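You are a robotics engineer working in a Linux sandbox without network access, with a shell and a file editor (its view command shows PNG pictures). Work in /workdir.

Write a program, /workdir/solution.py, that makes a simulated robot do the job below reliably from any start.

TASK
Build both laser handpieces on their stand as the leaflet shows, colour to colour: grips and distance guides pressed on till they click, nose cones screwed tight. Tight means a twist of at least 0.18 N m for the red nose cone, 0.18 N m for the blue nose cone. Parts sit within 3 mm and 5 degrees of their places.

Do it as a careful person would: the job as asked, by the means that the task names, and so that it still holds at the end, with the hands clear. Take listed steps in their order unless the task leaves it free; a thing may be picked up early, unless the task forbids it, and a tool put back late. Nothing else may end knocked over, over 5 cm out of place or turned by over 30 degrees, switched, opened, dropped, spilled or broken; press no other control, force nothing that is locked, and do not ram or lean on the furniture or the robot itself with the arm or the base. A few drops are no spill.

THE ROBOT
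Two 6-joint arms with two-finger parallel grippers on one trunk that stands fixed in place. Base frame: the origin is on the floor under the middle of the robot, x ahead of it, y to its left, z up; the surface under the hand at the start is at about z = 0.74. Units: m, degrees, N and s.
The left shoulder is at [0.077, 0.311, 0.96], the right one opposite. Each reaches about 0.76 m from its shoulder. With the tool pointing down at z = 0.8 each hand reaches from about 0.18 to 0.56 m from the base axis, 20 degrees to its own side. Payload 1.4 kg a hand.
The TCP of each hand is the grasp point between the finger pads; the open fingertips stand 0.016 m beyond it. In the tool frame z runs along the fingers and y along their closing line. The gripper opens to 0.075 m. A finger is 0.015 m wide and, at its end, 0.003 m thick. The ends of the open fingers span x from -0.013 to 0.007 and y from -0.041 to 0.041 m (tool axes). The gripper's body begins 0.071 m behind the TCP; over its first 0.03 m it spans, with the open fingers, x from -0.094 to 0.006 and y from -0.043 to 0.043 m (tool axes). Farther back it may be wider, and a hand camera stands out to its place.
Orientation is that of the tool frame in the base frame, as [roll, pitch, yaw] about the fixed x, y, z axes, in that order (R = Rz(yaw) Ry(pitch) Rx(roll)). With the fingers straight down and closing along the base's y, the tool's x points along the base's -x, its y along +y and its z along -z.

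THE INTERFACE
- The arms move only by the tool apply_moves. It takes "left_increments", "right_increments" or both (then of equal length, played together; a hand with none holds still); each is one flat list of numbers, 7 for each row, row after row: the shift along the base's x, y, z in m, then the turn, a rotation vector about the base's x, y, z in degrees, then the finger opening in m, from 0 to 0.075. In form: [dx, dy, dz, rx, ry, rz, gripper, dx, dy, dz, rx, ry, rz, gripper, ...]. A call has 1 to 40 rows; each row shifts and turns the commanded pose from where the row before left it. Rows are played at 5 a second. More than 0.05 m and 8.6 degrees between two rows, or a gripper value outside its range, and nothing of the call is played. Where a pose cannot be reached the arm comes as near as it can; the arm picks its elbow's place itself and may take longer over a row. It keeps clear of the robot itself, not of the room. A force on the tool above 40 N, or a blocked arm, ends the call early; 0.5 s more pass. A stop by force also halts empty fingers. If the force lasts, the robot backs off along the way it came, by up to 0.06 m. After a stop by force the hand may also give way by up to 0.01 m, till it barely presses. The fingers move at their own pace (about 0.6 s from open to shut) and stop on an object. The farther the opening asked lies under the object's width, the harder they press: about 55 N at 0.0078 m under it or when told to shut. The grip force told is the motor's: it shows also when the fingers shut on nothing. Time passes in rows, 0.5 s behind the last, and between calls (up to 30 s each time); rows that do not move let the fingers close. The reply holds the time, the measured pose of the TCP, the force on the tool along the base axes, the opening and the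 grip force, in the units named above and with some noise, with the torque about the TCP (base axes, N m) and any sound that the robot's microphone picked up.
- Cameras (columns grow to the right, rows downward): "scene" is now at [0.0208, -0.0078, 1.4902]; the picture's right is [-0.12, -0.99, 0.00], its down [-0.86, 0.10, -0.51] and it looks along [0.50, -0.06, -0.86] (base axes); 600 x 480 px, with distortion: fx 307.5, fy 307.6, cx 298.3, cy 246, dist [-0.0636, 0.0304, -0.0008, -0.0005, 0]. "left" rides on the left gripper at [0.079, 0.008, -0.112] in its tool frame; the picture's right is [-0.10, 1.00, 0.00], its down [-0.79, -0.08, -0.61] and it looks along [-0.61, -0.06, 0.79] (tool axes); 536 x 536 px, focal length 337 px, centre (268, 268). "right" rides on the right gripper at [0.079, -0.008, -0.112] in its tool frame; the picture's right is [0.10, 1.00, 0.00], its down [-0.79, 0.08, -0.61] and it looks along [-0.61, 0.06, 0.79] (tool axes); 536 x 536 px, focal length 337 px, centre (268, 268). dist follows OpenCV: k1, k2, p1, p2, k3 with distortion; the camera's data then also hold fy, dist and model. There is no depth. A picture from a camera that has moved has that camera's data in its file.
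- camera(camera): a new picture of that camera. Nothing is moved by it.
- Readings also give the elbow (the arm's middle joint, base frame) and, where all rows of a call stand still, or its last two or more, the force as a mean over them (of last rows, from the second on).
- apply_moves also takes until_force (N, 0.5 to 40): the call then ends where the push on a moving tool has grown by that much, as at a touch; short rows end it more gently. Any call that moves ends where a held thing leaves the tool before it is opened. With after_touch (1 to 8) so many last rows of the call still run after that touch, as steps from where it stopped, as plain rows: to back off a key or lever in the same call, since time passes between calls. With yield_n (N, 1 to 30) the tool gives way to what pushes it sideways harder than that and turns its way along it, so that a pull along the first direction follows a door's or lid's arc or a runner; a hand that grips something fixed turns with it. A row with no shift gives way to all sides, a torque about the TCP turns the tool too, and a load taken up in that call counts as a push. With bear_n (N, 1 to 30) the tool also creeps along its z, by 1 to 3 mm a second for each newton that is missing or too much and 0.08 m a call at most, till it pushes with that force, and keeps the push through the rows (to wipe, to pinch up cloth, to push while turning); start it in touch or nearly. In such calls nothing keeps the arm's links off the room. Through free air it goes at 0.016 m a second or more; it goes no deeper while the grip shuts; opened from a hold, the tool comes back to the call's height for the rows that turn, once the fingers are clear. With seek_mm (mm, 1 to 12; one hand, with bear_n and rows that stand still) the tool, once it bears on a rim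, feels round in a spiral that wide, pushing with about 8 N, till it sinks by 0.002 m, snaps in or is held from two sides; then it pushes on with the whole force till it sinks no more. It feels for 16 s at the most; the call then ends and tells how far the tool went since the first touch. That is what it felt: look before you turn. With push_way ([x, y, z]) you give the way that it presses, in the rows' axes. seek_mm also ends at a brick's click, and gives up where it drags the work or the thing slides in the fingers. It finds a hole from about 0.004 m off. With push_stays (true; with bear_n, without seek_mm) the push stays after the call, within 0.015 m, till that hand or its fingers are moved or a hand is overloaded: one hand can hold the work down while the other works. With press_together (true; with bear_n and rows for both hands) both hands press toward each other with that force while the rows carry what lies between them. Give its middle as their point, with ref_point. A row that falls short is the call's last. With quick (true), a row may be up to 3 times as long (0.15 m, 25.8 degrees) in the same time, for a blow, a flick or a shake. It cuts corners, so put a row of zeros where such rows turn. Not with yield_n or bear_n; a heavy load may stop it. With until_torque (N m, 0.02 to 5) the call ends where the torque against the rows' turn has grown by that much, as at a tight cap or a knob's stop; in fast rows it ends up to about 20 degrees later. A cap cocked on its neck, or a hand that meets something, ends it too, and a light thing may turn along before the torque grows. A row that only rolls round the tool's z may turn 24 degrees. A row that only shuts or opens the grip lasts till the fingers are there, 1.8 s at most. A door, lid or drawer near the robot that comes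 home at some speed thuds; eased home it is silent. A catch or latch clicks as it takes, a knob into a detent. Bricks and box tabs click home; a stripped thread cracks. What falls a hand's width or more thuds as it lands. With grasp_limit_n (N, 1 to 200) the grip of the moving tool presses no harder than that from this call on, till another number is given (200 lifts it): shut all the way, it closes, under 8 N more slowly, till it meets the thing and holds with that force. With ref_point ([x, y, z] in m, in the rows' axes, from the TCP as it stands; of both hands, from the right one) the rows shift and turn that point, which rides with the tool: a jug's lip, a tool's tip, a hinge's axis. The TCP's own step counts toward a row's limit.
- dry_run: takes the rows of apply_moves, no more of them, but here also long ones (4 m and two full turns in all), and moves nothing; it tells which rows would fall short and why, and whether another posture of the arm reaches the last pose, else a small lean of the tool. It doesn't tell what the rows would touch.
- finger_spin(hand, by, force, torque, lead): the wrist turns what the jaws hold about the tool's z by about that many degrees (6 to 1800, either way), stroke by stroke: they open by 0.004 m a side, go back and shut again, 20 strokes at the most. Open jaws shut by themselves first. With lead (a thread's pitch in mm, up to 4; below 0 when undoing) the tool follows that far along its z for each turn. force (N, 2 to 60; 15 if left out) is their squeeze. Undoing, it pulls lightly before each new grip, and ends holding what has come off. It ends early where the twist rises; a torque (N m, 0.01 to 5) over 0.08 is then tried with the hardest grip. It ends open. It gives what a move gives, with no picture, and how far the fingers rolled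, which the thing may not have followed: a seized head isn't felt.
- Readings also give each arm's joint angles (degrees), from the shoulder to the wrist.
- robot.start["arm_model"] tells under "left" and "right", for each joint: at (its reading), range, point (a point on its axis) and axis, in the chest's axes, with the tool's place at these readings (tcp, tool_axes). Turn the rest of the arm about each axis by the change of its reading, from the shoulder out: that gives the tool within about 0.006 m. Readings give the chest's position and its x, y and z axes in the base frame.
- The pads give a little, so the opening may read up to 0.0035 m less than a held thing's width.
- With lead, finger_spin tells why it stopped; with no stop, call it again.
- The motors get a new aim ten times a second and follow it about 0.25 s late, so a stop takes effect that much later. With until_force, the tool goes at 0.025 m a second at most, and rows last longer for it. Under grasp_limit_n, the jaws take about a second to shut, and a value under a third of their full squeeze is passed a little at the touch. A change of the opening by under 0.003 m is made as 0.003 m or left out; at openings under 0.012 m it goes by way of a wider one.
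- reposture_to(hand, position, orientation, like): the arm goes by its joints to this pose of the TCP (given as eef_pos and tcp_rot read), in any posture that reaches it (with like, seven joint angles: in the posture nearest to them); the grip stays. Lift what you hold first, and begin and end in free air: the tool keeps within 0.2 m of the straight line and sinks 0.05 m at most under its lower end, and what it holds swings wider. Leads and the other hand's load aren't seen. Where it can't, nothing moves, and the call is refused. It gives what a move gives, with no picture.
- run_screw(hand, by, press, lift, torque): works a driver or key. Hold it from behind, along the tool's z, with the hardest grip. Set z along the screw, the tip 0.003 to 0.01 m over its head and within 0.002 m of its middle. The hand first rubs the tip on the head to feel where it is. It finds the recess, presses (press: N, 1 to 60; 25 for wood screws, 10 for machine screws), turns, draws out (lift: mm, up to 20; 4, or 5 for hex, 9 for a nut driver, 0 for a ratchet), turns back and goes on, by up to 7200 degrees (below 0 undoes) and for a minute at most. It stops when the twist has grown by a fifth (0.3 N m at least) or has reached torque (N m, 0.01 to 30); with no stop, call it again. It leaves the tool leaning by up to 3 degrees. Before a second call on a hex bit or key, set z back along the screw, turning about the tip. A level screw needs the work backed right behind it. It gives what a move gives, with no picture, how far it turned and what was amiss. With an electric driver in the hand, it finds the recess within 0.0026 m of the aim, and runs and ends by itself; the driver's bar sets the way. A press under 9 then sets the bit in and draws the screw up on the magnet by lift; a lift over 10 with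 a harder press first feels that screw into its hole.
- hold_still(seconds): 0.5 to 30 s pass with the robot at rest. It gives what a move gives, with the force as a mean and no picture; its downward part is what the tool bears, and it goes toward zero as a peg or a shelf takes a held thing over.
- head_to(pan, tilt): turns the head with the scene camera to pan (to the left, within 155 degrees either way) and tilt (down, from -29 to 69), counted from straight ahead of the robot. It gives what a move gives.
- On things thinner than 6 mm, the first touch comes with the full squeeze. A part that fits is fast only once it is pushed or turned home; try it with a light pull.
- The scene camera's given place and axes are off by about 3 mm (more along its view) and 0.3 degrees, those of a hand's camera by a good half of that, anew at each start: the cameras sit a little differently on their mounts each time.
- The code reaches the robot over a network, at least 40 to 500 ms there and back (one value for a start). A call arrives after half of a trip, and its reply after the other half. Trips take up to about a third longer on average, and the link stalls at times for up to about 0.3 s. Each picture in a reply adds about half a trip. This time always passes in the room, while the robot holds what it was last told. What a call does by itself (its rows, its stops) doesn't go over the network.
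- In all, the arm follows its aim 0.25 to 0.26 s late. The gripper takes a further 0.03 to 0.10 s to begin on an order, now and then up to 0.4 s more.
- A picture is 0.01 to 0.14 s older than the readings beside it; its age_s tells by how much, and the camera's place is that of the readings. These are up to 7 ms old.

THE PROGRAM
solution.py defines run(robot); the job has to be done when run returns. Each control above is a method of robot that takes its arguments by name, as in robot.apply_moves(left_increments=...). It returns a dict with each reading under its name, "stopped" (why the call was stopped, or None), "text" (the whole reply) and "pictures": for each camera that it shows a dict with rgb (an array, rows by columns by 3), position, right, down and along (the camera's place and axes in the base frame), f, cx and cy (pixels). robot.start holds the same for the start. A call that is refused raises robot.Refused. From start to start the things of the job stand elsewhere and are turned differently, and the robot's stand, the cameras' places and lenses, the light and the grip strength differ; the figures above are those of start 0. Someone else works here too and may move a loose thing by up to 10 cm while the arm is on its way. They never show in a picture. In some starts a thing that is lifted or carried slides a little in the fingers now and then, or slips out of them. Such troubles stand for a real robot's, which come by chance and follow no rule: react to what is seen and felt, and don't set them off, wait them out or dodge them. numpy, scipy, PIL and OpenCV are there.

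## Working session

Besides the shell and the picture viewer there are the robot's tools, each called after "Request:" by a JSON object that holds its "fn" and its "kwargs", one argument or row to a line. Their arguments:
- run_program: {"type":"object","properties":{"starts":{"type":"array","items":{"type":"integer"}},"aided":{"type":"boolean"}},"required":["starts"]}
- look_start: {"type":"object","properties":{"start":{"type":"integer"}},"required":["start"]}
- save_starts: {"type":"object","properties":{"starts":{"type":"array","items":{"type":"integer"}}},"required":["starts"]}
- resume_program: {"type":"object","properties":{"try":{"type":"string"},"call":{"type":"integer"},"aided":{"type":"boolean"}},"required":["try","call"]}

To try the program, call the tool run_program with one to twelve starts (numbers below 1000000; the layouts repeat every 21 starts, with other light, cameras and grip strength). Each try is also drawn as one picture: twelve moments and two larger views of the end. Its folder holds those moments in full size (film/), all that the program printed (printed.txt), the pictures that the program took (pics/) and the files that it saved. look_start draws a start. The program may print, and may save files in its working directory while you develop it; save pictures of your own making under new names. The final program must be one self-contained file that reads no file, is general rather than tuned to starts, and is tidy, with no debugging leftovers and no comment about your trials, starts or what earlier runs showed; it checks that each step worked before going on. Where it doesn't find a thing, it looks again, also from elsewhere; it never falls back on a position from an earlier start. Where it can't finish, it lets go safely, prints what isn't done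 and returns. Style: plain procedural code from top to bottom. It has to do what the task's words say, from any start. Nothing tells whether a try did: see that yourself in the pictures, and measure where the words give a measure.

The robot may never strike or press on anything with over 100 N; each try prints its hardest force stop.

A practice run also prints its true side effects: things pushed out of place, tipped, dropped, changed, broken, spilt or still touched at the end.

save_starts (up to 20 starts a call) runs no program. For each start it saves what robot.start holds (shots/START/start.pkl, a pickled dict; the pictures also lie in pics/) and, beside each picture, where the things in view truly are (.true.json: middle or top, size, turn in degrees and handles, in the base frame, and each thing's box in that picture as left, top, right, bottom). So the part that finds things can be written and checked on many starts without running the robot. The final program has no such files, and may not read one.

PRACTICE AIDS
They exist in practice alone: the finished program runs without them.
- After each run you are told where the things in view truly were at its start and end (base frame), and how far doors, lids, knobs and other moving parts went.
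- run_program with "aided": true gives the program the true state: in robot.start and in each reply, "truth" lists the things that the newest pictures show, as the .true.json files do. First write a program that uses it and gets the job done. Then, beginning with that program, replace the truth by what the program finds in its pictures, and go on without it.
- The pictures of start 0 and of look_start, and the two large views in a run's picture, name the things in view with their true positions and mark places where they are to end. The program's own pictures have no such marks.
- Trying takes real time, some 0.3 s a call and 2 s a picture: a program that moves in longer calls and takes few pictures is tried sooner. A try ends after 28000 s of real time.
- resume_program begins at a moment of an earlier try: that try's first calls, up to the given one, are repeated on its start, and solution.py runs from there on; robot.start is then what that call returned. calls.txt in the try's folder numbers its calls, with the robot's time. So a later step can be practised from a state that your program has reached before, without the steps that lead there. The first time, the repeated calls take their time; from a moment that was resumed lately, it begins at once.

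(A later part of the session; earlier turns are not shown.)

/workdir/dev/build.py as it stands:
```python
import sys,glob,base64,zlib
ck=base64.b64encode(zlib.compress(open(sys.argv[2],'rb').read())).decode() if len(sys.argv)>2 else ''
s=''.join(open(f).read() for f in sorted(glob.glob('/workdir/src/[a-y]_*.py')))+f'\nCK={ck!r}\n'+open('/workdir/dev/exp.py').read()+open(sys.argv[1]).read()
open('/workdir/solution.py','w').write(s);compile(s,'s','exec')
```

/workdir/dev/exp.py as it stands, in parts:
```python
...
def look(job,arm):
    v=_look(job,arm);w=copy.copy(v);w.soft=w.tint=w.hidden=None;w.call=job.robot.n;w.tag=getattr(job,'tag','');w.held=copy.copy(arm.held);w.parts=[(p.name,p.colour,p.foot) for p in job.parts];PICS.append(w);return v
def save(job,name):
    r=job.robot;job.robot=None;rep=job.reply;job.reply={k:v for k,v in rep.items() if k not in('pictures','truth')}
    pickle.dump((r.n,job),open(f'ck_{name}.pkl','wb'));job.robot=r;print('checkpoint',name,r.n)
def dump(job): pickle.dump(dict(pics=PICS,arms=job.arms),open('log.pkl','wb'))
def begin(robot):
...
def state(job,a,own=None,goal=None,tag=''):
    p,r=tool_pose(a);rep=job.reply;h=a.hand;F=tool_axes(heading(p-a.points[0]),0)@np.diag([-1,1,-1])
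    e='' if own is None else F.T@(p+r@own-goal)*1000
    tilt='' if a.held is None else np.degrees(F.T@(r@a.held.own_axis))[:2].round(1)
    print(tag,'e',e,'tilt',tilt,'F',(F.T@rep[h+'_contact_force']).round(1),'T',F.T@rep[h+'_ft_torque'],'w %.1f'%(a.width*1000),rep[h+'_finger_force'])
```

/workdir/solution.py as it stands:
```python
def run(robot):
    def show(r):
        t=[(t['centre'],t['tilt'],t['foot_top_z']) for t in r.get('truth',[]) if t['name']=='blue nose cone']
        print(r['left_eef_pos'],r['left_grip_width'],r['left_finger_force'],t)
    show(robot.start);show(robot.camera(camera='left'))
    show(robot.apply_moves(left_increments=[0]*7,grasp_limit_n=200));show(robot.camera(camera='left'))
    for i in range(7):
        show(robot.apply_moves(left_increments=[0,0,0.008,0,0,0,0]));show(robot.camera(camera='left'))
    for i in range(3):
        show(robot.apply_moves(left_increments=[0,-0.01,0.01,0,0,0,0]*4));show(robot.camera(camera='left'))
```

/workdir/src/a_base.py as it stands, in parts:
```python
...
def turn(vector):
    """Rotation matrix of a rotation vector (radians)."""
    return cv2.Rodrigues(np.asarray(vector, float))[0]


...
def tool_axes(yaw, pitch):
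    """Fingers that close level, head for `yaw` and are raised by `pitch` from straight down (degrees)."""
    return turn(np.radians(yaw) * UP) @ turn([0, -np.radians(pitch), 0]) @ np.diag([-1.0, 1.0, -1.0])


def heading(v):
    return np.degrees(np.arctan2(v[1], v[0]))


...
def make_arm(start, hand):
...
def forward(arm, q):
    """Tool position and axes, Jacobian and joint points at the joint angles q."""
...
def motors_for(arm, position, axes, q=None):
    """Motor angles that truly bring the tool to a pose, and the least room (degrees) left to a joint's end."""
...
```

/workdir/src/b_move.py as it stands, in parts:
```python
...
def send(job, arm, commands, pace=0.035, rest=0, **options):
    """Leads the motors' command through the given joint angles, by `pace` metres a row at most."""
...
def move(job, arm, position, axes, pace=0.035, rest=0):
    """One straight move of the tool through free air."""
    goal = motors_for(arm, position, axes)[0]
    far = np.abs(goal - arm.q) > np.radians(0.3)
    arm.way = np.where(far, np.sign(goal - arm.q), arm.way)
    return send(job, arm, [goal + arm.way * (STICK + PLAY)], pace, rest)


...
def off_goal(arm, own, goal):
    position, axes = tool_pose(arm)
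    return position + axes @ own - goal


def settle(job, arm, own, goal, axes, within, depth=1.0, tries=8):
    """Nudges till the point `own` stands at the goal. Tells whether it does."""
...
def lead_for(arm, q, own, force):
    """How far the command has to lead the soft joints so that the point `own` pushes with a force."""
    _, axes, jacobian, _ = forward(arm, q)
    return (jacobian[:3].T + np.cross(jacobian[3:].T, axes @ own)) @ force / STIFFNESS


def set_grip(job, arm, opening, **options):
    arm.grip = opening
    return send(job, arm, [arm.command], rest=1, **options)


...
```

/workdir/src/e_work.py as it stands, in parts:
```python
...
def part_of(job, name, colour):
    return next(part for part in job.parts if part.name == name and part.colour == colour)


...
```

Request:
{"fn": "resume_program", "kwargs": {
  "try": "014_start6",
  "call": 177,
  "aided": true
}}

```text
start 6: the program crashed; ended at 280 s after 1 calls; force stops 0; side effects: none; picture: runs/015_start6/film.png
truly, at the start (base frame, m): handpiece stand middle [0.493, -0.038, 0.762], turned -91.0 degrees; red focus lens middle [0.43, -0.245, 0.757], turned -90.0 degrees; tip lens middle [0.475, -0.265, 0.752], turned -90.0 degrees; blue focus lens middle [0.43, -0.335, 0.757], turned -90.0 degrees; tip lens middle [0.475, -0.315, 0.752], turned -90.0 degrees; red handpiece grip middle [0.518, 0.181, 0.792], turned -89.0 degrees; red nose cone middle [0.437, 0.27, 0.77], turned -89.0 degrees; red distance guide middle [0.52, -0.348, 0.771], turned -90.0 degrees; blue handpiece grip middle [0.517, 0.271, 0.792], turned -89.0 degrees; blue nose cone middle [0.438, 0.18, 0.77], turned -89.0 degrees; blue distance guide middle [0.52, -0.232, 0.771], turned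 -90.0 degrees; optics tray middle [0.475, -0.29, 0.747], turned -90.0 degrees; grip tray middle [0.478, 0.225, 0.747], turned -89.0 degrees; handpiece leaflet middle [0.704, -0.019, 0.873], turned -85.0 degrees
truly, at the end (base frame, m): handpiece stand middle [0.493, -0.038, 0.762], turned -91.0 degrees; red focus lens middle [0.5, 0.019, 0.865], turned -64.0 degrees; tip lens middle [0.475, -0.265, 0.752], turned -90.0 degrees; blue focus lens middle [0.497, -0.097, 0.865], turned -59.0 degrees; tip lens middle [0.475, -0.315, 0.752], turned -90.0 degrees; red handpiece grip middle [0.5, 0.019, 0.816], turned -106.0 degrees; red nose cone middle [0.437, 0.27, 0.77], turned -89.0 degrees; red distance guide middle [0.52, -0.348, 0.771], turned -90.0 degrees; blue handpiece grip middle [0.497, -0.097, 0.816], turned -129.0 degrees; blue nose cone middle [0.438, 0.18, 0.77], turned -89.0 degrees; blue distance guide middle [0.52, -0.232, 0.771], turned -90.0 degrees; grip tray middle [0.478, 0.225, 0.747], turned -89.0 degrees; optics tray middle [0.475, -0.29, 0.747], turned -90.0 degrees; handpiece leaflet middle [0.704, -0.019, 0.873], turned -85.0 degrees
[0.4343, 0.1833, 0.7555] 0.065 0.1 [([0.438, 0.18, 0.77], 0, [0.744, 0.796])]
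Traceback (most recent call last):
  File "solution.py", line 5, in run
    show(robot.start);show(robot.camera(camera='left'))
                      ~~~~^^^^^^^^^^^^^^^^^^^^^^^^^^^^^
  File "solution.py", line 4, in show
    print(r['left_eef_pos'],r['left_grip_width'],r['left_finger_force'],t)
          ~^^^^^^^^^^^^^^^^
KeyError: 'left_eef_pos'
```

```bash
cd /workdir && sed -i "s/print(r\['left_eef_pos'\],r\['left_grip_width'\],r\['left_finger_force'\],t)/print(r.get('left_eef_pos'),r.get('left_grip_width'),r.get('left_finger_force'),t)/" solution.py
```

```text
(no output)
```

Request:
{"fn": "resume_program", "kwargs": {
  "try": "014_start6",
  "call": 177,
  "aided": true
}}

```text
start 6: the program ran to its end; ended at 297 s after 23 calls; force stops 0; side effects: hp cone blue is still touched; picture: runs/016_start6/film.png
truly, at the start (base frame, m): handpiece stand middle [0.493, -0.038, 0.762], turned -91.0 degrees; red focus lens middle [0.43, -0.245, 0.757], turned -90.0 degrees; tip lens middle [0.475, -0.265, 0.752], turned -90.0 degrees; blue focus lens middle [0.43, -0.335, 0.757], turned -90.0 degrees; tip lens middle [0.475, -0.315, 0.752], turned -90.0 degrees; red handpiece grip middle [0.518, 0.181, 0.792], turned -89.0 degrees; red nose cone middle [0.437, 0.27, 0.77], turned -89.0 degrees; red distance guide middle [0.52, -0.348, 0.771], turned -90.0 degrees; blue handpiece grip middle [0.517, 0.271, 0.792], turned -89.0 degrees; blue nose cone middle [0.438, 0.18, 0.77], turned -89.0 degrees; blue distance guide middle [0.52, -0.232, 0.771], turned -90.0 degrees; optics tray middle [0.475, -0.29, 0.747], turned -90.0 degrees; grip tray middle [0.478, 0.225, 0.747], turned -89.0 degrees; handpiece leaflet middle [0.704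, -0.019, 0.873], turned -85.0 degrees
truly, at the end (base frame, m): handpiece stand middle [0.493, -0.038, 0.762], turned -91.0 degrees; red focus lens middle [0.5, 0.019, 0.865], turned -64.0 degrees; tip lens middle [0.475, -0.265, 0.752], turned -90.0 degrees; blue focus lens middle [0.497, -0.097, 0.865], turned -59.0 degrees; tip lens middle [0.475, -0.315, 0.752], turned -90.0 degrees; red handpiece grip middle [0.5, 0.019, 0.816], turned -106.0 degrees; red nose cone middle [0.437, 0.27, 0.77], turned -89.0 degrees; red distance guide middle [0.52, -0.348, 0.771], turned -90.0 degrees; blue handpiece grip middle [0.497, -0.097, 0.816], turned -129.0 degrees; blue nose cone middle [0.435, 0.062, 0.94], turned -89.0 degrees; blue distance guide middle [0.52, -0.232, 0.771], turned -90.0 degrees; grip tray middle [0.478, 0.225, 0.747], turned -89.0 degrees; handpiece leaflet middle [0.704, -0.019, 0.873], turned -85.0 degrees; optics tray middle [0.475, -0.29, 0.747], turned -90.0 degrees
[0.4343, 0.1833, 0.7555] 0.065 0.1 [([0.438, 0.18, 0.77], 0, [0.744, 0.796])]
None None None [([0.438, 0.18, 0.77], 0, [0.744, 0.796])]
[0.4347, 0.1832, 0.7556] 0.038 49.8 [([0.438, 0.18, 0.77], 0, [0.744, 0.796])]
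None None None [([0.438, 0.18, 0.77], 0, [0.744, 0.796])]
[0.4338, 0.1831, 0.7559] 0.038 49.8 [([0.437, 0.18, 0.77], 0, [0.744, 0.796])]
None None None [([0.437, 0.181, 0.77], 0, [0.744, 0.796])]
[0.428, 0.1857, 0.7607] 0.038 49.7 [([0.432, 0.183, 0.774], 2, [0.748, 0.801])]
None None None [([0.432, 0.183, 0.774], 2, [0.748, 0.801])]
[0.4265, 0.1861, 0.7685] 0.038 49.9 [([0.43, 0.183, 0.782], 2, [0.755, 0.809])]
None None None [([0.43, 0.183, 0.782], 2, [0.755, 0.809])]
[0.4271, 0.1861, 0.7761] 0.038 49.9 [([0.431, 0.183, 0.79], 2, [0.763, 0.816])]
None None None [([0.431, 0.183, 0.79], 2, [0.763, 0.816])]
[0.4273, 0.1867, 0.7837] 0.038 49.9 [([0.431, 0.183, 0.797], 2, [0.77, 0.824])]
None None None [([0.431, 0.183, 0.797], 2, [0.77, 0.824])]
[0.4275, 0.1861, 0.792] 0.038 50.1 [([0.431, 0.183, 0.805], 2, [0.778, 0.832])]
None None None [([0.431, 0.183, 0.805], 2, [0.778, 0.832])]
[0.4268, 0.1864, 0.7991] 0.038 50.0 [([0.43, 0.183, 0.813], 2, [0.786, 0.839])]
None None None [([0.43, 0.183, 0.813], 2, [0.786, 0.839])]
[0.4284, 0.1482, 0.8386] 0.038 50.1 [([0.432, 0.144, 0.851], 2, [0.824, 0.878])]
None None None [([0.432, 0.144, 0.851], 2, [0.824, 0.878])]
[0.4285, 0.109, 0.8797] 0.038 50.1 [([0.432, 0.104, 0.892], 2, [0.865, 0.919])]
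None None None [([0.431, 0.104, 0.892], 2, [0.865, 0.919])]
[0.4321, 0.0682, 0.9281] 0.038 50.4 [([0.435, 0.062, 0.94], 1, [0.914, 0.967])]
None None None [([0.435, 0.062, 0.94], 1, [0.914, 0.967])]
```

```bash
cd /workdir && cat > solution.py <<'E'
def run(robot):
    def show(r):
        t=[(t['centre'],t['tilt'],t['foot_top_z']) for t in r.get('truth',[]) if t['name']=='blue nose cone']
        print(r.get('left_eef_pos'),r.get('left_grip_width'),r.get('left_finger_force'),t)
    show(robot.start)
    for i in range(2):
        show(robot.apply_moves(left_increments=[0,0,0,0,0,0,0]))
    for i in range(5):
        show(robot.apply_moves(left_increments=[0,-0.01,0.01,0,0,0,0]*2))
E
```

```text
(no output)
```

Request:
{"fn": "resume_program", "kwargs": {
  "try": "014_start6",
  "call": 179,
  "aided": true
}}

```text
start 6: the program ran to its end; ended at 291 s after 7 calls; force stops 0; side effects: hp cone blue is still touched; picture: runs/017_start6/film.png
truly, at the start (base frame, m): handpiece stand middle [0.493, -0.038, 0.762], turned -91.0 degrees; red focus lens middle [0.43, -0.245, 0.757], turned -90.0 degrees; tip lens middle [0.475, -0.265, 0.752], turned -90.0 degrees; blue focus lens middle [0.43, -0.335, 0.757], turned -90.0 degrees; tip lens middle [0.475, -0.315, 0.752], turned -90.0 degrees; red handpiece grip middle [0.518, 0.181, 0.792], turned -89.0 degrees; red nose cone middle [0.437, 0.27, 0.77], turned -89.0 degrees; red distance guide middle [0.52, -0.348, 0.771], turned -90.0 degrees; blue handpiece grip middle [0.517, 0.271, 0.792], turned -89.0 degrees; blue nose cone middle [0.438, 0.18, 0.77], turned -89.0 degrees; blue distance guide middle [0.52, -0.232, 0.771], turned -90.0 degrees; optics tray middle [0.475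, -0.29, 0.747], turned -90.0 degrees; grip tray middle [0.478, 0.225, 0.747], turned -89.0 degrees; handpiece leaflet middle [0.704, -0.019, 0.873], turned -85.0 degrees
truly, at the end (base frame, m): handpiece stand middle [0.493, -0.038, 0.762], turned -91.0 degrees; red focus lens middle [0.5, 0.019, 0.865], turned -64.0 degrees; tip lens middle [0.475, -0.265, 0.752], turned -90.0 degrees; blue focus lens middle [0.497, -0.097, 0.865], turned -59.0 degrees; tip lens middle [0.475, -0.315, 0.752], turned -90.0 degrees; red handpiece grip middle [0.5, 0.019, 0.816], turned -106.0 degrees; red nose cone middle [0.437, 0.27, 0.77], turned -89.0 degrees; red distance guide middle [0.52, -0.348, 0.771], turned -90.0 degrees; blue handpiece grip middle [0.497, -0.097, 0.816], turned -129.0 degrees; blue nose cone middle [0.436, 0.08, 0.898], turned -91.0 degrees; blue distance guide middle [0.52, -0.232, 0.771], turned -90.0 degrees; grip tray middle [0.478, 0.225, 0.747], turned -89.0 degrees; handpiece leaflet middle [0.704, -0.019, 0.873], turned -85.0 degrees; optics tray middle [0.475, -0.29, 0.747], turned -90.0 degrees
[0.431, 0.1829, 0.7843] 0.038 50.1 [([0.434, 0.179, 0.798], 2, [0.771, 0.825])]
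[0.431, 0.1829, 0.7843] 0.038 50.3 [([0.434, 0.179, 0.798], 1, [0.771, 0.825])]
[0.4311, 0.1829, 0.7844] 0.038 49.7 [([0.434, 0.179, 0.798], 1, [0.771, 0.825])]
[0.4318, 0.1659, 0.8025] 0.038 50.0 [([0.435, 0.163, 0.816], 2, [0.789, 0.843])]
[0.4327, 0.1471, 0.8223] 0.038 49.9 [([0.436, 0.144, 0.835], 2, [0.808, 0.862])]
[0.4329, 0.1269, 0.8431] 0.038 50.0 [([0.436, 0.123, 0.856], 2, [0.829, 0.883])]
[0.4322, 0.107, 0.8619] 0.038 49.8 [([0.435, 0.102, 0.874], 2, [0.847, 0.901])]
[0.433, 0.086, 0.8853] 0.038 49.6 [([0.436, 0.08, 0.898], 2, [0.871, 0.925])]
```

```bash
cd /workdir && for r in 006_start0 007_start0 009_start0 010_start3 011_start0; do echo "=== $r"; awk '/^def run/{p=1}p' runs/$r/solution.py | head -42 | cut -c1-200; ls runs/$r | tr '\n' ' '; done
```

```text
=== 006_start0
def run(robot):
    np.set_printoptions(precision=2,suppress=True,linewidth=200)
    job=Record(robot=robot,arms={h:make_arm(robot.start,h) for h in HANDS})
    T={}
    for t in robot.start['truth']: T[t['name']+('2' if t['name'] in T else '')]=t
    views=[]
    for h in HANDS: views+=survey(job,job.arms[h])
    print(calibrate(job.arms,views))
    for a in job.arms.values(): print(np.degrees(a.offset),a.mount*1e3)
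    close=[]
    def shot(a,p,R,tag):
        q,room=motors_for(a,p,R)
        if room<2: print('skip',tag,room); return
        move(job,a,p,R);errs=[]
        for i in range(6):
            pp,r=tool_pose(a);errs.append(np.linalg.norm(pp-p)*1e3)
            if errs[-1]<0.4: break
            move(job,a,p,R)
        print(tag,np.array(errs),(pp-p)*1e3,np.degrees(turn_of(r@R.T)))
        v=look(job,a);v.tag=tag;close.append(v)
    def aim(a,c,yaw,pitch,dist,below,tag):
        # camera at dist from c, which is seen 'below' degrees under the optical axis
        R=tool_axes(yaw,pitch);e=np.radians(pitch+37.7-below)
        eye=np.array(c)-dist*(np.sin(e)*level(yaw)-np.cos(e)*UP)
        shot(a,eye-R@a.eye,R,tag)
    L,Rr=job.arms['left'],job.arms['right']
    move(job,L,np.array([0.40,0.26,0.90]),tool_axes(0,40))
    for g in (0.05,0.035,0.02,0.0,0.075):
        set_grip(job,L,g);set_grip(job,L,g);v=look(job,L);v.tag=f'g{g}';close.append(v);print(job.reply['left_grip_width'])
    c=np.array(T['blue nose cone']['centre'])
    for yaw,pitch,dist,below in ((0,40,0.19,12),(-30,40,0.19,12),(0,10,0.15,28),(-30,10,0.15,28)): aim(L,c,yaw,pitch,dist,below,'cone')
    move(job,L,np.array([0.45,0.22,0.90]),tool_axes(0,30))
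    c=np.array(T['red handpiece grip']['centre'])
    for yaw,pitch,dist,below,dz in ((-20,55,0.18,12,0),(0,45,0.18,15,0.01),(0,30,0.13,25,0.04)): aim(L,c+dz*UP,yaw,pitch,dist,below,'grip')
    move(job,L,np.array([0.45,0.1,0.92]),tool_axes(-30,30))
    st=T['handpiece stand'];c=np.array(st['centre'])+0.06*level(st['yaw'])
    for yaw,pitch,dist,below in ((-30,15,0.15,25),(-30,40,0.17,20),(-10,45,0.18,12)): aim(L,c,yaw,pitch,dist,below,'stand')
    move(job,L,np.array([0.40,0.1,0.92]),tool_axes(-30,30))
    move(job,L,np.array([0.35,0.4,0.95]),tool_axes(0,20))
    move(job,Rr,np.array([0.42,-0.22,0.88]),tool_axes(0,30))
    c=np.array(T['red focus lens']['centre'])
    for yaw,pitch,dist,below in ((0,40,0.17,12),(30,40,0.17,12),(10,10,0.12,28)): aim(Rr,c,yaw,pitch,dist,below,'focus')
calls.txt film film.png log.pkl pics printed.txt solution.py === 007_start0
def run(robot):
    job=Record(robot=robot,arms={h:make_arm(robot.start,h) for h in HANDS})
    a=job.arms['left'];log=[]
    cmd=list(forward(a,a.q)[:2])
    def go(p,R,n=None,tag='',rest=0):
        d=p-cmd[0];rv=np.degrees(turn_of(R@cmd[1].T))
        n=n or int(max(np.linalg.norm(d)/0.03,np.linalg.norm(rv)/6))+1
        r=play_rows(job,a,[np.r_[d/n,rv/n,0.075]]*n+[np.r_[np.zeros(6),0.075]]*rest)
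        cmd[:]=[p,R];log.append((tag,r['time'],inverse(a,p,R,a.q)[0],a.q.copy(),p,np.array(r['left_eef_pos']),r['left_contact_force']))
    p=np.array([0.50,0.03,0.93]);R=tool_axes(-30,45)
    go(p,R,tag='idle')
    for i in range(4): go(p,R,tag='idle')
    q=inverse(a,p,R,a.q)[0]
    # all joints in small steps, to and fro
    d=np.radians([0.08,0.1,0.1,-0.1,0.1,0.1])
    for s in [1]*26+[-1]*34+[1]*24:
        q=q+s*d;go(*forward(a,q)[:2],tag='fine')
    # larger steps of several sizes, one row or four
    for n in (1,4):
        for k in (12,16,20,25):
            for s in (-1,1,-1,1):
                q=q+s*d*k;go(*forward(a,q)[:2],n=n,tag=f'step{n}_{k}')
    pickle.dump(log,open('log.pkl','wb'))
calls.txt film film.png log.pkl pics printed.txt solution.py === 009_start0
def run(robot):
    job=Record(robot=robot,arms={h:make_arm(robot.start,h) for h in HANDS});log=[]
    for h in HANDS:
        a=job.arms[h];s=SIDE[h];C=list(forward(a,a.q)[:2])
        def go(tag,rows,**o):
            for r in rows: C[0]=C[0]+r[:3];C[1]=turn(np.radians(r[3:6]))@C[1]
            rep=play_rows(job,a,rows,**o)
            log.append(dict(tag=tag,hand=h,q=a.q.copy(),qc=inverse(a,C[0],C[1],a.q)[0],C=list(C),rep={k:v for k,v in rep.items() if k not in('pictures','truth')}))
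            return rep
        def to(tag,p,R,n): go(tag,[np.r_[(p-C[0])/n,np.degrees(turn_of(R@C[1].T))/n,0.0]]*n+[np.zeros(7)]*2)
        Z=[np.zeros(7)]*2
        to('go',np.array([0.40,s*0.4,0.9]),tool_axes(s*20,45),14)
        for k in range(6):
            for sg in (1,-1,-1,1):
                for _ in range(2):
                    d=np.zeros(7);d[k]=sg*(0.006 if k<3 else 2);go('free',[d]+Z)
        to('go',np.array([0.33,s*0.42,0.79]),tool_axes(s*20,35),8)
        for i in range(40):
            r=go('down',[np.r_[0,0,-0.004,0,0,0,0]]+Z)
            if r[h+'_contact_force'][2]>28 or r['stopped']: break
        for j in range(i+1): go('up',[np.r_[0,0,0.004,0,0,0,0]]+Z)
        go('until',[np.r_[0,0,-0.004,0,0,0,0]]*25,until_force=12)
        go('zero',Z);go('zero',Z)
        go('bear',Z*5,bear_n=20,push_way=[0,0,-1]);go('zero',Z)
        go('bearstay',Z*5,bear_n=20,push_way=[0,0,-1],push_stays=True);go('zero',Z)
        go('lift',[np.r_[0,0,0.02,0,0,0,0]]*6+Z)
    pickle.dump(dict(log=log,arms=job.arms),open('log.pkl','wb'))
calls.txt film film.png log.pkl pics printed.txt solution.py === 010_start3
def run(robot):
    job=Record(robot=robot,arms={h:make_arm(robot.start,h) for h in HANDS});log=[]
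    for h in HANDS:
        a=job.arms[h];s=SIDE[h];C=list(forward(a,a.q)[:2])
        def go(tag,rows,**o):
            for r in rows: C[0]=C[0]+r[:3];C[1]=turn(np.radians(r[3:6]))@C[1]
            rep=play_rows(job,a,rows,**o)
            log.append(dict(tag=tag,hand=h,q=a.q.copy(),qc=inverse(a,C[0],C[1],a.q)[0],C=list(C),rep={k:v for k,v in rep.items() if k not in('pictures','truth')}))
            return rep
        def to(tag,p,R,n): return go(tag,[np.r_[(p-C[0])/n,np.degrees(turn_of(R@C[1].T))/n,0.0]]*n+[np.zeros(7)]*1)
        Z=[np.zeros(7)]*1
        to('go',np.array([0.40,s*0.4,0.9]),tool_axes(s*20,45),14)
        to('go',np.array([0.34,s*0.42,0.78]),tool_axes(s*20,40),8)
        for i in range(40):
            r=go('down',[np.r_[0,0,-0.003,0,0,0,0]]+Z)
            if r[h+'_contact_force'][2]>5 or r['stopped']: break
        q0=a.q.copy();J=forward(a,q0)[2];K=np.array([80,80,80,40,40,40.])
        for F in [(0,0,z) for z in (4,8,12,16,20,24,28,32,24,16)]+[(0,y,20) for y in (0,4,8,4,0,-4,-8,-4,0)]+[(0,0,z) for z in (12,8,4,0)]:
            f=F[2]*UP+F[1]*level(s*20+90)
            r=to('F%d,%d'%F[1:],*forward(a,q0-J[:3].T@f/K)[:2],2)
            if r['stopped']: break
        go('lift',[np.r_[0,0,0.02,0,0,0,0]]*6+Z)
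    pickle.dump(dict(log=log,arms=job.arms),open('log.pkl','wb'))
calls.txt film film.png log.pkl pics printed.txt solution.py === 011_start0
def run(robot):
    global BACK,GAIN,REST
    job=Record(robot=robot,arms={h:make_arm(robot.start,h) for h in HANDS});log=[]
    rng=np.random.default_rng(int(robot.start['left_eef_pos'][0]*1e4))
    own=np.array([0,0,0.016])
    for h in HANDS:
        a=job.arms[h];s=SIDE[h]
        for BACK,GAIN,REST in ((0.5,1,0),(0.5,1,1),(0.0,1,0),(0.5,0.7,0),(1.0,0.8,0),(0.2,0.8,1)):
            p=np.array([rng.uniform(.42,.5),s*rng.uniform(-0.05,0.15),0.89]);R=tool_axes(heading(p-a.points[0])+rng.uniform(-20,20),rng.uniform(25,45))
            move(job,a,p+0.07*UP,R);move(job,a,p+0.02*UP,R,rest=1)
            g=p+R@own+np.r_[rng.normal(0,0.001,2),0]
            for i,z in enumerate([15,11,8,6,5,4,3,2,2,2,2,-1,-4,-7]):
                c0=a.command.copy();nudge(job,a,own,g+z*MM*UP,R,0.4)
                t,r=tool_pose(a)
                log.append(dict(par=(BACK,GAIN,REST),i=i,h=h,e=tool_axes(heading(p-a.points[0]),0).T@(t+r@own-g-z*MM*UP),r=turn_of(r@R.T),dc=a.command-c0,dq=a.moved,sl=a.command-a.q,way=a.way.copy(),t
        move(job,a,np.array([0.35,s*0.35,0.97]),tool_axes(0,20))
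    pickle.dump(log,open('log.pkl','wb'))
calls.txt film film.png log.pkl pics printed.txt solution.py 
```

```bash
cd /workdir && cat > /tmp/body.py <<'E'
def run(robot):
    job=Record(robot=robot,arms={h:make_arm(robot.start,h) for h in HANDS});log=[]
    rng=np.random.default_rng(int(robot.start['left_eef_pos'][0]*1e4))
    V=[(1.6,0.5,12,0),(1.6,0.5,12,1),(2.2,0.6,20,0),(1.4,0.6,8,1),(1.5,0.3,18,1),(3,0.6,30,0)]
    for h in HANDS:
        a=job.arms[h];s=SIDE[h]
        for rep in range(4):
            p=np.array([rng.uniform(.42,.55),s*rng.uniform(-0.07,0.15),0.89]);R=tool_axes(heading(p-a.points[0])+rng.uniform(-15,15),rng.uniform(40,50))
            move(job,a,p,R,rest=1)
            for v in V:
                hi,lo,n,hold=v
                g=p+rng.normal(0,0.003,3);q=motors_for(a,g,R)[0]
                move(job,a,g,R)
                cs=[q+(-1)**i*A*STICK for i,A in enumerate(np.linspace(hi,lo,n)) for _ in range(hold+1)]+[q]
                send(job,a,cs,rest=1)
                e=forward(a,a.q)[0]-forward(a,q)[0]
                log.append((v,np.degrees(a.q-q),tool_axes(heading(p-a.points[0]),0).T@e*1000))
        move(job,a,np.array([0.35,s*0.35,0.97]),tool_axes(0,20))
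    for v in V:
        dq=np.array([l[1] for l in log if l[0]==v]);e=np.array([l[2] for l in log if l[0]==v])
        print(v,'mean',dq.mean(0),'sd',dq.std(0),'e',e.mean(0),e.std(0))
    pickle.dump(log,open('log.pkl','wb'))
E
python dev/build.py /tmp/body.py
```

```text
(no output)
```

Request:
{"fn": "run_program", "kwargs": {
  "starts": [0,3],
  "aided": true
}}

```text
start 0: the program ran to its end; ended at 376 s after 114 calls; force stops 0; side effects: none; picture: runs/018_start0/film.png
truly, at the start (base frame, m): handpiece stand middle [0.516, 0.048, 0.762], turned 168.0 degrees; red focus lens middle [0.48, -0.195, 0.757], turned -90.0 degrees; tip lens middle [0.525, -0.215, 0.752], turned -90.0 degrees; blue focus lens middle [0.48, -0.285, 0.757], turned -90.0 degrees; tip lens middle [0.525, -0.265, 0.752], turned -90.0 degrees; red handpiece grip middle [0.565, 0.215, 0.792], turned -90.0 degrees; red nose cone middle [0.485, 0.305, 0.77], turned -90.0 degrees; red distance guide middle [0.57, -0.298, 0.771], turned -90.0 degrees; blue handpiece grip middle [0.565, 0.305, 0.792], turned -90.0 degrees; blue nose cone middle [0.485, 0.215, 0.77], turned -90.0 degrees; blue distance guide middle [0.57, -0.182, 0.771], turned -90.0 degrees; grip tray middle [0.525, 0.26, 0.747], turned -90.0 degrees; optics tray middle [0.525, -0.24, 0.747], turned -90.0 degrees
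truly, at the end (base frame, m): handpiece stand middle [0.516, 0.048, 0.762], turned 168.0 degrees; red focus lens middle [0.48, -0.195, 0.757], turned -90.0 degrees; tip lens middle [0.525, -0.215, 0.752], turned -90.0 degrees; blue focus lens middle [0.48, -0.285, 0.757], turned -90.0 degrees; tip lens middle [0.525, -0.265, 0.752], turned -90.0 degrees; red handpiece grip middle [0.565, 0.215, 0.792], turned -90.0 degrees; red nose cone middle [0.485, 0.305, 0.77], turned -90.0 degrees; red distance guide middle [0.57, -0.298, 0.771], turned -90.0 degrees; blue handpiece grip middle [0.565, 0.305, 0.792], turned -90.0 degrees; blue nose cone middle [0.485, 0.215, 0.77], turned -90.0 degrees; blue distance guide middle [0.57, -0.182, 0.771], turned -90.0 degrees; optics tray middle [0.525, -0.24, 0.747], turned -90.0 degrees; grip tray middle [0.525, 0.26, 0.747], turned -90.0 degrees
(1.6, 0.5, 12, 0) mean [ 0.03  0.15  0.03 -0.   -0.05  0.05] sd [0.13 0.2  0.19 0.23 0.17 0.17] e [0.36 0.44 1.29] [1.14 0.76 1.36]
(1.6, 0.5, 12, 1) mean [-0.02  0.18 -0.14  0.11 -0.04 -0.  ] sd [0.04 0.16 0.18 0.26 0.07 0.09] e [-0.22 -0.13  0.74] [1.01 0.37 1.3 ]
(2.2, 0.6, 20, 0) mean [-0.03  0.21 -0.   -0.03 -0.14 -0.05] sd [0.15 0.14 0.15 0.23 0.28 0.16] e [0.17 0.24 1.59] [1.01 0.59 1.15]
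(1.4, 0.6, 8, 1) mean [ 0.04  0.23 -0.26  0.12 -0.03  0.05] sd [0.19 0.22 0.28 0.25 0.2  0.14] e [-0.68 -0.15  0.5 ] [1.44 1.12 1.13]
(1.5, 0.3, 18, 1) mean [-0.01  0.3  -0.14  0.13  0.02  0.08] sd [0.07 0.21 0.2  0.21 0.15 0.08] e [0.03 0.19 1.8 ] [1.09 0.44 1.39]
(3, 0.6, 30, 0) mean [-0.09  0.12 -0.22  0.13 -0.11 -0.01] sd [0.14 0.16 0.15 0.27 0.18 0.1 ] e [-0.6   0.62 -0.17] [0.73 0.6  1.25]

start 3: the program ran to its end; ended at 406 s after 114 calls; force stops 0; side effects: none; picture: runs/018_start3/film.png
truly, at the start (base frame, m): handpiece stand middle [0.446, 0.066, 0.762], turned -76.0 degrees; red focus lens middle [0.48, -0.145, 0.757], turned -90.0 degrees; tip lens middle [0.525, -0.165, 0.752], turned -90.0 degrees; blue focus lens middle [0.48, -0.235, 0.757], turned -90.0 degrees; tip lens middle [0.525, -0.215, 0.752], turned -90.0 degrees; red handpiece grip middle [0.565, 0.286, 0.792], turned -88.0 degrees; red nose cone middle [0.483, 0.374, 0.77], turned -88.0 degrees; red distance guide middle [0.57, -0.248, 0.771], turned -90.0 degrees; blue handpiece grip middle [0.563, 0.376, 0.792], turned -88.0 degrees; blue nose cone middle [0.485, 0.284, 0.77], turned -88.0 degrees; blue distance guide middle [0.57, -0.132, 0.771], turned -90.0 degrees; grip tray middle [0.524, 0.33, 0.747], turned -88.0 degrees; optics tray middle [0.525, -0.19, 0.747], turned -90.0 degrees
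truly, at the end (base frame, m): handpiece stand middle [0.446, 0.066, 0.762], turned -76.0 degrees; red focus lens middle [0.48, -0.145, 0.757], turned -90.0 degrees; tip lens middle [0.525, -0.165, 0.752], turned -90.0 degrees; blue focus lens middle [0.48, -0.235, 0.757], turned -90.0 degrees; tip lens middle [0.525, -0.215, 0.752], turned -90.0 degrees; red handpiece grip middle [0.565, 0.286, 0.792], turned -88.0 degrees; red nose cone middle [0.483, 0.374, 0.77], turned -88.0 degrees; red distance guide middle [0.57, -0.248, 0.771], turned -90.0 degrees; blue handpiece grip middle [0.563, 0.376, 0.792], turned -88.0 degrees; blue nose cone middle [0.485, 0.284, 0.77], turned -88.0 degrees; blue distance guide middle [0.57, -0.132, 0.771], turned -90.0 degrees; grip tray middle [0.524, 0.33, 0.747], turned -88.0 degrees; optics tray middle [0.525, -0.19, 0.747], turned -90.0 degrees
(1.6, 0.5, 12, 0) mean [ 0.    0.14 -0.07  0.2   0.01  0.01] sd [0.07 0.19 0.28 0.15 0.11 0.1 ] e [0.49 0.43 1.15] [1.17 0.46 0.57]
(1.6, 0.5, 12, 1) mean [-0.02  0.15 -0.12  0.29  0.05 -0.05] sd [0.04 0.31 0.19 0.14 0.07 0.06] e [0.5  0.19 1.07] [0.61 0.38 1.5 ]
(2.2, 0.6, 20, 0) mean [ 0.02  0.05 -0.09  0.17  0.03 -0.04] sd [0.08 0.16 0.17 0.22 0.13 0.13] e [ 0.18 -0.09  0.21] [0.63 0.57 0.97]
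(1.4, 0.6, 8, 1) mean [ 0.03  0.23 -0.11  0.23  0.05 -0.03] sd [0.06 0.2  0.22 0.16 0.11 0.07] e [ 0.49 -0.25  1.71] [0.68 0.31 0.82]
(1.5, 0.3, 18, 1) mean [ 0.02  0.2  -0.11  0.21  0.06 -0.  ] sd [0.05 0.19 0.21 0.12 0.1  0.05] e [0.39 0.07 1.47] [0.72 0.2  0.96]
(3, 0.6, 30, 0) mean [ 0.05  0.03 -0.18  0.19  0.07 -0.01] sd [0.07 0.18 0.21 0.17 0.15 0.09] e [-0.27  0.24 -0.42] [0.61 0.39 0.74]
```

```bash
cd /workdir && cat /tmp/common.py > /tmp/body.py; cat >> /tmp/body.py <<'E'
def sweep(job,a,foot,own,R,angles,F=0,**o):
    cs=[];q0=a.q
    for an in angles:
        r=turn(np.radians(an)*UP)@R;q,room=motors_for(a,foot-r@own,r,q0)
        if room<1: print('room',an,room)
        a.way=np.where(np.abs(q-q0)>np.radians(0.1),np.sign(q-q0),a.way);q0=q
        cs.append(q+a.way*STICK*0.8+lead_for(a,q,own,-F*UP))
    return send(job,a,cs,rest=1,**o)
def run(robot):
    job=begin(robot);a=job.arms['left'];g=a.held;base=part_of(job,'grip',job.c);R,yaw,pitch=job.R
    try:
        print(np.degrees(a.range).T,np.degrees(a.q))
        straight=heading(base.foot-a.points[0])
        for pt in (0,5,10,15,25,35,45):
            print(pt,[int(motors_for(a,base.foot+0.1*UP-tool_axes(straight+s,pt)@PAD,tool_axes(straight+s,pt),a.home)[1]) for s in range(-120,121,15)])
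        z=off_goal(a,g.own,base.foot)[2];last=0
        for k in range(9):
            for an in range(last-20,-61,-20):
                sweep(job,a,base.foot+z*UP,g.own,R,np.linspace(an+20,an,4)[1:],3);z=off_goal(a,g.own,base.foot)[2]
                t=job.robot.T['blue nose cone']
                state(job,a,g.own,base.foot,'s%d %d yaw %d z %.3f roll %.2f'%(k,an,t['yaw'],t['foot_top_z'][0],(a.command-a.q)[5]*20))
                if abs((a.command-a.q)[5]*20)>0.5: break
            else:
                sweep(job,a,base.foot+z*UP,g.own,R,[an],0)
                set_grip(job,a,0.052)
                sweep(job,a,base.foot+z*UP,g.own,R,np.arange(an+10,61,10));last=60
                r=turn(np.radians(60)*UP)@R
                settle(job,a,g.own,base.foot+z*UP,r,1.5*MM,tries=3);state(job,a,g.own,base.foot+z*UP,'back')
                set_grip(job,a,0.0);save(job,'s%d'%k)
                continue
            break
        look(job,a)
    finally: dump(job)
E
python dev/build.py /tmp/body.py runs/014_start3/ck_cone.pkl
```

```text
(no output)
```

Request:
{"fn": "resume_program", "kwargs": {
  "try": "014_start3",
  "call": 188,
  "aided": true
}}

```text
start 3: the program ran to its end; ended at 548 s after 110 calls; force stops 0; side effects: hp cone blue is still touched; picture: runs/019_start3/film.png
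truly, at the start (base frame, m): handpiece stand middle [0.446, 0.066, 0.762], turned -76.0 degrees; red focus lens middle [0.48, -0.145, 0.757], turned -90.0 degrees; tip lens middle [0.525, -0.165, 0.752], turned -90.0 degrees; blue focus lens middle [0.48, -0.235, 0.757], turned -90.0 degrees; tip lens middle [0.525, -0.215, 0.752], turned -90.0 degrees; red handpiece grip middle [0.565, 0.286, 0.792], turned -88.0 degrees; red nose cone middle [0.483, 0.374, 0.77], turned -88.0 degrees; red distance guide middle [0.57, -0.248, 0.771], turned -90.0 degrees; blue handpiece grip middle [0.563, 0.376, 0.792], turned -88.0 degrees; blue nose cone middle [0.485, 0.284, 0.77], turned -88.0 degrees; blue distance guide middle [0.57, -0.132, 0.771], turned -90.0 degrees; grip tray middle [0.524, 0.33, 0.747], turned -88.0 degrees; optics tray middle [0.525, -0.19, 0.747], turned -90.0 degrees
truly, at the end (base frame, m): handpiece stand middle [0.446, 0.066, 0.762], turned -76.0 degrees; red focus lens middle [0.437, 0.123, 0.865], turned -60.0 degrees; tip lens middle [0.525, -0.165, 0.752], turned -90.0 degrees; tip lens middle [0.525, -0.215, 0.752], turned -90.0 degrees; red handpiece grip middle [0.437, 0.123, 0.816], turned -114.0 degrees; red distance guide middle [0.57, -0.248, 0.771], turned -90.0 degrees; blue handpiece grip middle [0.466, 0.011, 0.816], turned -134.0 degrees; blue nose cone middle [0.466, 0.011, 0.879], turned -65.0 degrees; blue distance guide middle [0.57, -0.132, 0.771], turned -90.0 degrees; optics tray middle [0.525, -0.19, 0.747], turned -90.0 degrees; grip tray middle [0.524, 0.33, 0.747], turned -88.0 degrees; handpiece leaflet middle [0.784, 0.186, 0.873], turned -95.0 degrees
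.3] F [ 2.4 -0.8  4.2] T [ 0.01 -0.07  0.06] w 38.1 51.2
s6 20 yaw -104 z 0.854 roll -0.06 e [ 0.22 -0.09 86.09] tilt [-0.1 -0.2] F [3.1 0.4 3.8] T [-0.16  0.01  0.06] w 38.1 52.0
s6 0 yaw -124 z 0.854 roll -0.09 e [-0.12  0.14 85.82] tilt [-0.2  0.2] F [-1.3 -0.3  1.7] T [ 0.   -0.09  0.04] w 38.1 52.1
s6 -20 yaw -143 z 0.854 roll -0.14 e [ 0.05 -1.12 85.43] tilt [-0.2  0.4] F [-5.  -0.1  1.1] T [-0.23  0.04  0.05] w 38.1 52.4
s6 -40 yaw -164 z 0.854 roll -0.09 e [-0.04 -1.81 85.65] tilt [0.1 0.5] F [-6.3  0.7 -1. ] T [-0.09 -0.08  0.08] w 38.1 52.5
s6 -60 yaw 176 z 0.854 roll -0.01 e [-0.63 -1.9  85.51] tilt [0.3 0.4] F [-3.5  0.4  1.5] T [-0.05  0.06  0.05] w 38.1 51.5
back e [ 0.2   0.25 -0.1 ] tilt [ 0.3 -0.5] F [-6.1  0.5  0. ] T [-0.   -0.03 -0.03] w 52.1 0.0
checkpoint s6 272
s7 40 yaw 155 z 0.854 roll -0.11 e [-0.28  0.77 85.34] tilt [ 0.1 -0.5] F [ 3.4 -0.4  5.1] T [-0.02  0.07  0.04] w 37.9 51.5
s7 20 yaw 135 z 0.854 roll -0.12 e [-0.27  0.6  85.28] tilt [-0.1 -0.3] F [ 3.7 -1.3  3.2] T [-0.05 -0.06  0.08] w 37.9 51.8
s7 0 yaw 115 z 0.854 roll -0.12 e [-0.26  0.45 85.04] tilt [-0.1 -0.1] F [3.2 0.1 1.6] T [-0.13  0.04  0.06] w 37.9 51.5
s7 -20 yaw 95 z 0.854 roll -0.08 e [-0.23 -0.79 84.74] tilt [0.1 0.1] F [-4.6  1.   1.2] T [-0.06 -0.07  0.06] w 37.9 51.2
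s7 -40 yaw 75 z 0.853 roll -0.09 e [-0.41 -1.46 84.42] tilt [-0.1  0.2] F [-3.1  1.5  1.2] T [-0.17  0.25  0.06] w 37.9 52.0
s7 -60 yaw 55 z 0.853 roll -0.11 e [-0.37 -1.47 84.39] tilt [-0.1  0.3] F [-3.3  0.1  1. ] T [-0.16  0.26  0.08] w 37.9 51.4
back e [-0.28 -0.84  0.91] tilt [ 0.4 -0.6] F [ 0.3  0.5 -0.5] T [-0.05  0.06 -0.03] w 51.9 0.0
checkpoint s7 284
s8 40 yaw 34 z 0.853 roll -0.10 e [-1.01  0.07 84.83] tilt [ 0.4 -0.6] F [ 2.4 -0.1  4.4] T [-0.12 -0.29  0.09] w 37.9 51.8
s8 20 yaw 14 z 0.853 roll -0.05 e [-0.97  0.12 84.91] tilt [ 0.3 -0.3] F [2.9 0.  4.1] T [-0.11 -0.14  0.03] w 37.9 51.3
s8 0 yaw -6 z 0.853 roll -0.10 e [-0.99  0.41 84.63] tilt [-0.1 -0.1] F [4.5 1.  4.1] T [0.   0.14 0.04] w 37.9 51.9
s8 -20 yaw -25 z 0.853 roll -0.11 e [-1.16 -0.73 84.36] tilt [0.2 0.1] F [-1.2 -0.1  3.1] T [-0.21  0.06  0.04] w 37.9 51.7
s8 -40 yaw -45 z 0.853 roll -0.08 e [-1.23 -1.51 84.06] tilt [0.1 0.2] F [-4.8  0.1  0.5] T [-0.14  0.16  0.06] w 37.9 51.8
s8 -60 yaw -66 z 0.853 roll 0.01 e [-0.83 -0.19 84.23] tilt [0.3 0.2] F [-1.9 -0.9  1.3] T [ 0.05 -0.17  0.08] w 37.9 51.8
back e [-0.3  -0.46 -0.91] tilt [ 0.7 -0.7] F [-5.4  0.9 -0.9] T [-0.02  0.01 -0.02] w 51.9 0.0
checkpoint s8 297
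```

```bash
cd /workdir && cat runs/019_start3/printed.txt | cut -c1-170 | head -60
```

```text
[[-148.  -88.    2.  -88.    2. -118.]
 [ 173.  118.  175.   88.  178.  118.]] [36.1  49.69 55.31 58.41 90.2  -0.98]
0 [1, 13, 8, 2, -90, -90, -90, -90, -90, -90, -90, -90, -90, 2, 8, 13, 3]
5 [0, 9, 8, 7, 4, -90, -90, -90, -90, -90, -90, -1, 5, 7, 8, 9, 1]
10 [-1, 6, 8, 11, 13, 15, 16, 17, 18, 17, 16, 15, 13, 11, 8, 6, 0]
15 [-4, 1, 8, 14, 19, 24, 27, 29, 30, 29, 27, 24, 19, 14, 8, 1, -4]
25 [-90, -90, 6, 19, 30, 39, 45, 49, 50, 49, 45, 38, 29, 18, 5, -90, -90]
35 [-90, -90, 1, 22, 39, 52, 62, 67, 69, 67, 61, 51, 38, 21, 0, -90, -90]
45 [-90, -90, -6, 24, 46, 53, 63, 68, 66, 68, 62, 52, 46, 23, -8, -90, -90]
s0 -20 yaw -142 z 0.858 roll -0.18 e [ 0.21 -1.12 91.16] tilt [0.1 0.1] F [-5.  -0.2  1.2] T [-0.12 -0.1   0.08] w 37.9 52.4
s0 -40 yaw -162 z 0.858 roll -0.16 e [-0.01 -0.43 90.77] tilt [0.3 0.3] F [-5.9 -1.2  0.7] T [ 0.01 -0.1   0.08] w 37.9 52.3
s0 -60 yaw 179 z 0.858 roll -0.23 e [-0.27 -1.49 90.99] tilt [-0.1  0.4] F [-2.5  0.6  2.1] T [-0.24  0.48  0.05] w 37.9 51.9
back e [-0.79  0.18 -0.08] tilt [ 0.4 -0. ] F [-3.4  0.6 -0.3] T [-0.06  0.01  0.  ] w 51.9 0.1
checkpoint s0 197
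s1 40 yaw 158 z 0.858 roll -0.10 e [-0.2   0.66 90.04] tilt [ 0.3 -0. ] F [ 2.8 -0.9  4. ] T [ 0.01 -0.02  0.04] w 37.9 51.9
s1 20 yaw 138 z 0.858 roll -0.15 e [ 0.02 -0.07 90.25] tilt [0.  0.1] F [3.8 0.3 3.2] T [-0.21 -0.13  0.08] w 37.9 52.0
s1 0 yaw 118 z 0.858 roll -0.19 e [-0.33  0.35 89.94] tilt [0.1 0.2] F [0.6 0.2 1.4] T [-0.12  0.04  0.04] w 37.9 52.1
s1 -20 yaw 98 z 0.858 roll -0.29 e [-0.5  -0.81 89.45] tilt [0.  0.3] F [-3.7  1.   0.9] T [-0.37  0.22  0.08] w 37.9 52.2
s1 -40 yaw 78 z 0.857 roll -0.17 e [-0.39 -2.11 89.17] tilt [0.1 0.5] F [-4.5  0.3  1.5] T [-0.24  0.38  0.03] w 37.9 52.1
s1 -60 yaw 57 z 0.857 roll -0.07 e [-0.6  -2.24 89.11] tilt [0.3 0.3] F [-4.4  0.4  0.8] T [-0.22  0.22  0.07] w 37.9 52.2
back e [1.19 0.3  2.58] tilt [ 0.2 -0. ] F [-4.9  0.8 -1.2] T [-0.03 -0.03 -0.04] w 51.9 0.0
checkpoint s1 210
s2 40 yaw 37 z 0.857 roll -0.08 e [ 0.44  0.99 90.99] tilt [-0.  -0.2] F [ 3.3 -0.7  4. ] T [0.04 0.28 0.04] w 37.7 52.3
s2 20 yaw 17 z 0.857 roll -0.06 e [ 0.74  0.32 91.05] tilt [-0.3 -0.1] F [ 0.7 -0.4  3.9] T [-0.13  0.06  0.09] w 37.7 51.7
s2 0 yaw -3 z 0.857 roll -0.09 e [ 0.92 -1.27 91.11] tilt [-0.1  0.2] F [3.8 0.4 3.8] T [-0.13 -0.01  0.05] w 37.7 51.7
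s2 -20 yaw -23 z 0.857 roll -0.11 e [ 0.52 -2.34 90.52] tilt [-0.2  0.3] F [-4.3  0.5  2.6] T [-0.22  0.1   0.07] w 37.7 51.6
s2 -40 yaw -42 z 0.857 roll -0.20 e [ 0.04 -0.92 90.29] tilt [-0.   0.5] F [-3.6  1.   2. ] T [-0.15  0.04  0.07] w 37.7 51.8
s2 -60 yaw -62 z 0.857 roll -0.16 e [ 0.05 -1.99 90.5 ] tilt [0.1 0.6] F [-4.7  0.4  1.6] T [-0.27  0.03  0.07] w 37.7 52.0
back e [-0.57  0.63 -1.18] tilt [ 0.3 -0.1] F [-5.5  0.1 -0.4] T [-0.01  0.   -0.02] w 51.7 0.1
checkpoint s2 222
s3 40 yaw -83 z 0.857 roll -0.08 e [-0.01  0.82 88.99] tilt [ 0.3 -0.1] F [ 3.4 -0.9  3.4] T [ 0.02 -0.07  0.08] w 37.9 51.9
s3 20 yaw -103 z 0.856 roll -0.12 e [ 0.63  0.33 88.87] tilt [-0.  -0.1] F [ 4.  -0.3  3.6] T [-0.16 -0.04  0.07] w 37.9 52.1
s3 0 yaw -123 z 0.856 roll -0.05 e [ 0.35 -0.88 89.  ] tilt [-0.2  0.1] F [4.9 0.4 4.3] T [-0.22  0.14  0.05] w 37.9 52.5
s3 -20 yaw -142 z 0.856 roll -0.15 e [ 0.1  -2.46 88.49] tilt [-0.1  0.4] F [-1.2  0.3  2.9] T [-0.14  0.04  0.03] w 37.9 51.5
s3 -40 yaw -162 z 0.856 roll -0.12 e [-0.03 -2.08 88.34] tilt [0.2 0.5] F [ 3.5 -0.2  3.2] T [-0.1   0.04  0.13] w 37.9 51.5
s3 -60 yaw 178 z 0.856 roll -0.06 e [-0.15 -2.37 88.02] tilt [0.2 0.3] F [0.  0.5 2.8] T [-0.09  0.16  0.03] w 37.9 52.7
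back e [-1.37  0.12 -0.76] tilt [ 0.7 -0.4] F [-6.   0.4 -1.1] T [-0.03  0.02 -0.04] w 51.9 0.0
checkpoint s3 235
s4 40 yaw 157 z 0.856 roll -0.18 e [-0.64  0.69 87.21] tilt [ 0.4 -0.3] F [ 5.3 -1.   4.1] T [-0.05  0.05  0.05] w 37.9 52.0
s4 20 yaw 137 z 0.856 roll -0.12 e [-0.42  0.6  86.89] tilt [ 0.3 -0.1] F [-0.6 -0.7  1.5] T [0.07 0.02 0.06] w 37.9 51.9
s4 0 yaw 117 z 0.856 roll -0.08 e [-0.26 -0.25 86.83] tilt [ 0.2 -0.1] F [ 1.1 -0.3  3.2] T [-0.16 -0.07  0.03] w 37.9 52.4
s4 -20 yaw 97 z 0.856 roll -0.11 e [-0.35  0.26 86.27] tilt [0.1 0.1] F [-4.8  0.2  2.2] T [-0.01 -0.05  0.05] w 37.9 52.2
s4 -40 yaw 77 z 0.855 roll -0.15 e [-0.62 -0.86 86.25] tilt [-0.   0.2] F [-3.1  0.7  2.7] T [-0.28  0.13  0.09] w 37.9 51.8
s4 -60 yaw 56 z 0.855 roll -0.09 e [-0.44 -0.72 86.42] tilt [0.3 0.2] F [0.4 0.  3. ] T [-0.01 -0.07  0.04] w 37.9 51.2
back e [ 0.39 -0.33  1.15] tilt [-0.  -0.4] F [-3.3  1.7  0.3] T [-0.06 -0.04 -0.06] w 51.9 0.0
checkpoint s4 247
s5 40 yaw 37 z 0.855 roll -0.20 e [-0.57  0.13 86.43] tilt [ 0.2 -0.3] F [ 3.6 -0.1  3.7] T [-0.05 -0.14  0.01] w 37.8 52.3
s5 20 yaw 17 z 0.855 roll -0.15 e [-0.79  0.16 86.49] tilt [ 0.1 -0.1] F [ 3.2 -1.3  4.1] T [-0.02 -0.02  0.02] w 37.8 52.3
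s5 0 yaw -4 z 0.855 roll -0.02 e [-0.73 -1.22 86.22] tilt [-0.   0.2] F [0.7 0.2 2.4] T [-0.21 -0.17  0.09] w 37.8 52.6
s5 -20 yaw -23 z 0.855 roll -0.08 e [-0.86 -1.99 85.76] tilt [0.  0.4] F [-5.3  0.6  1.8] T [-0.22 -0.14  0.07] w 37.8 51.5
s5 -40 yaw -44 z 0.855 roll 0.00 e [-1.03 -1.9  85.69] tilt [0.1 0.6] F [-5.1  0.3  1. ] T [-0.3   0.02  0.08] w 37.8 51.6
s5 -60 yaw -64 z 0.855 roll -0.02 e [-1.   -2.01 85.57] tilt [0.3 0.6] F [-4.9  0.7  0.6] T [-0.24  0.07  0.04] w 37.8 51.7
back e [ 0.73 -0.14  0.92] tilt [ 0.2 -0.4] F [-0.8  0.   0.1] T [-0.05  0.03 -0.02] w 51.8 0.0
checkpoint s5 260
s6 40 yaw -84 z 0.855 roll -0.15 e [ 0.11  0.86 86.21] tilt [ 0.1 -0.3] F [ 2.4 -0.8  4.2] T [ 0.01 -0.07  0.06] w 38.1 51.2
s6 20 yaw -104 z 0.854 roll -0.06 e [ 0.22 -0.09 86.09] tilt [-0.1 -0.2] F [3.1 0.4 3.8] T [-0.16  0.01  0.06] w 38.1 52.0
s6 0 yaw -124 z 0.854 roll -0.09 e [-0.12  0.14 85.82] tilt [-0.2  0.2] F [-1.3 -0.3  1.7] T [ 0.   -0.09  0.04] w 38.1 52.1
s6 -20 yaw -143 z 0.854 roll -0.14 e [ 0.05 -1.12 85.43] tilt [-0.2  0.4] F [-5.  -0.1  1.1] T [-0.23  0.04  0.05] w 38.1 52.4
s6 -40 yaw -164 z 0.854 roll -0.09 e [-0.04 -1.81 85.65] tilt [0.1 0.5] F [-6.3  0.7 -1. ] T [-0.09 -0.08  0.08] w 38.1 52.5
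s6 -60 yaw 176 z 0.854 roll -0.01 e [-0.63 -1.9  85.51] tilt [0.3 0.4] F [-3.5  0.4  1.5] T [-0.05  0.06  0.05] w 38.1 51.5
```

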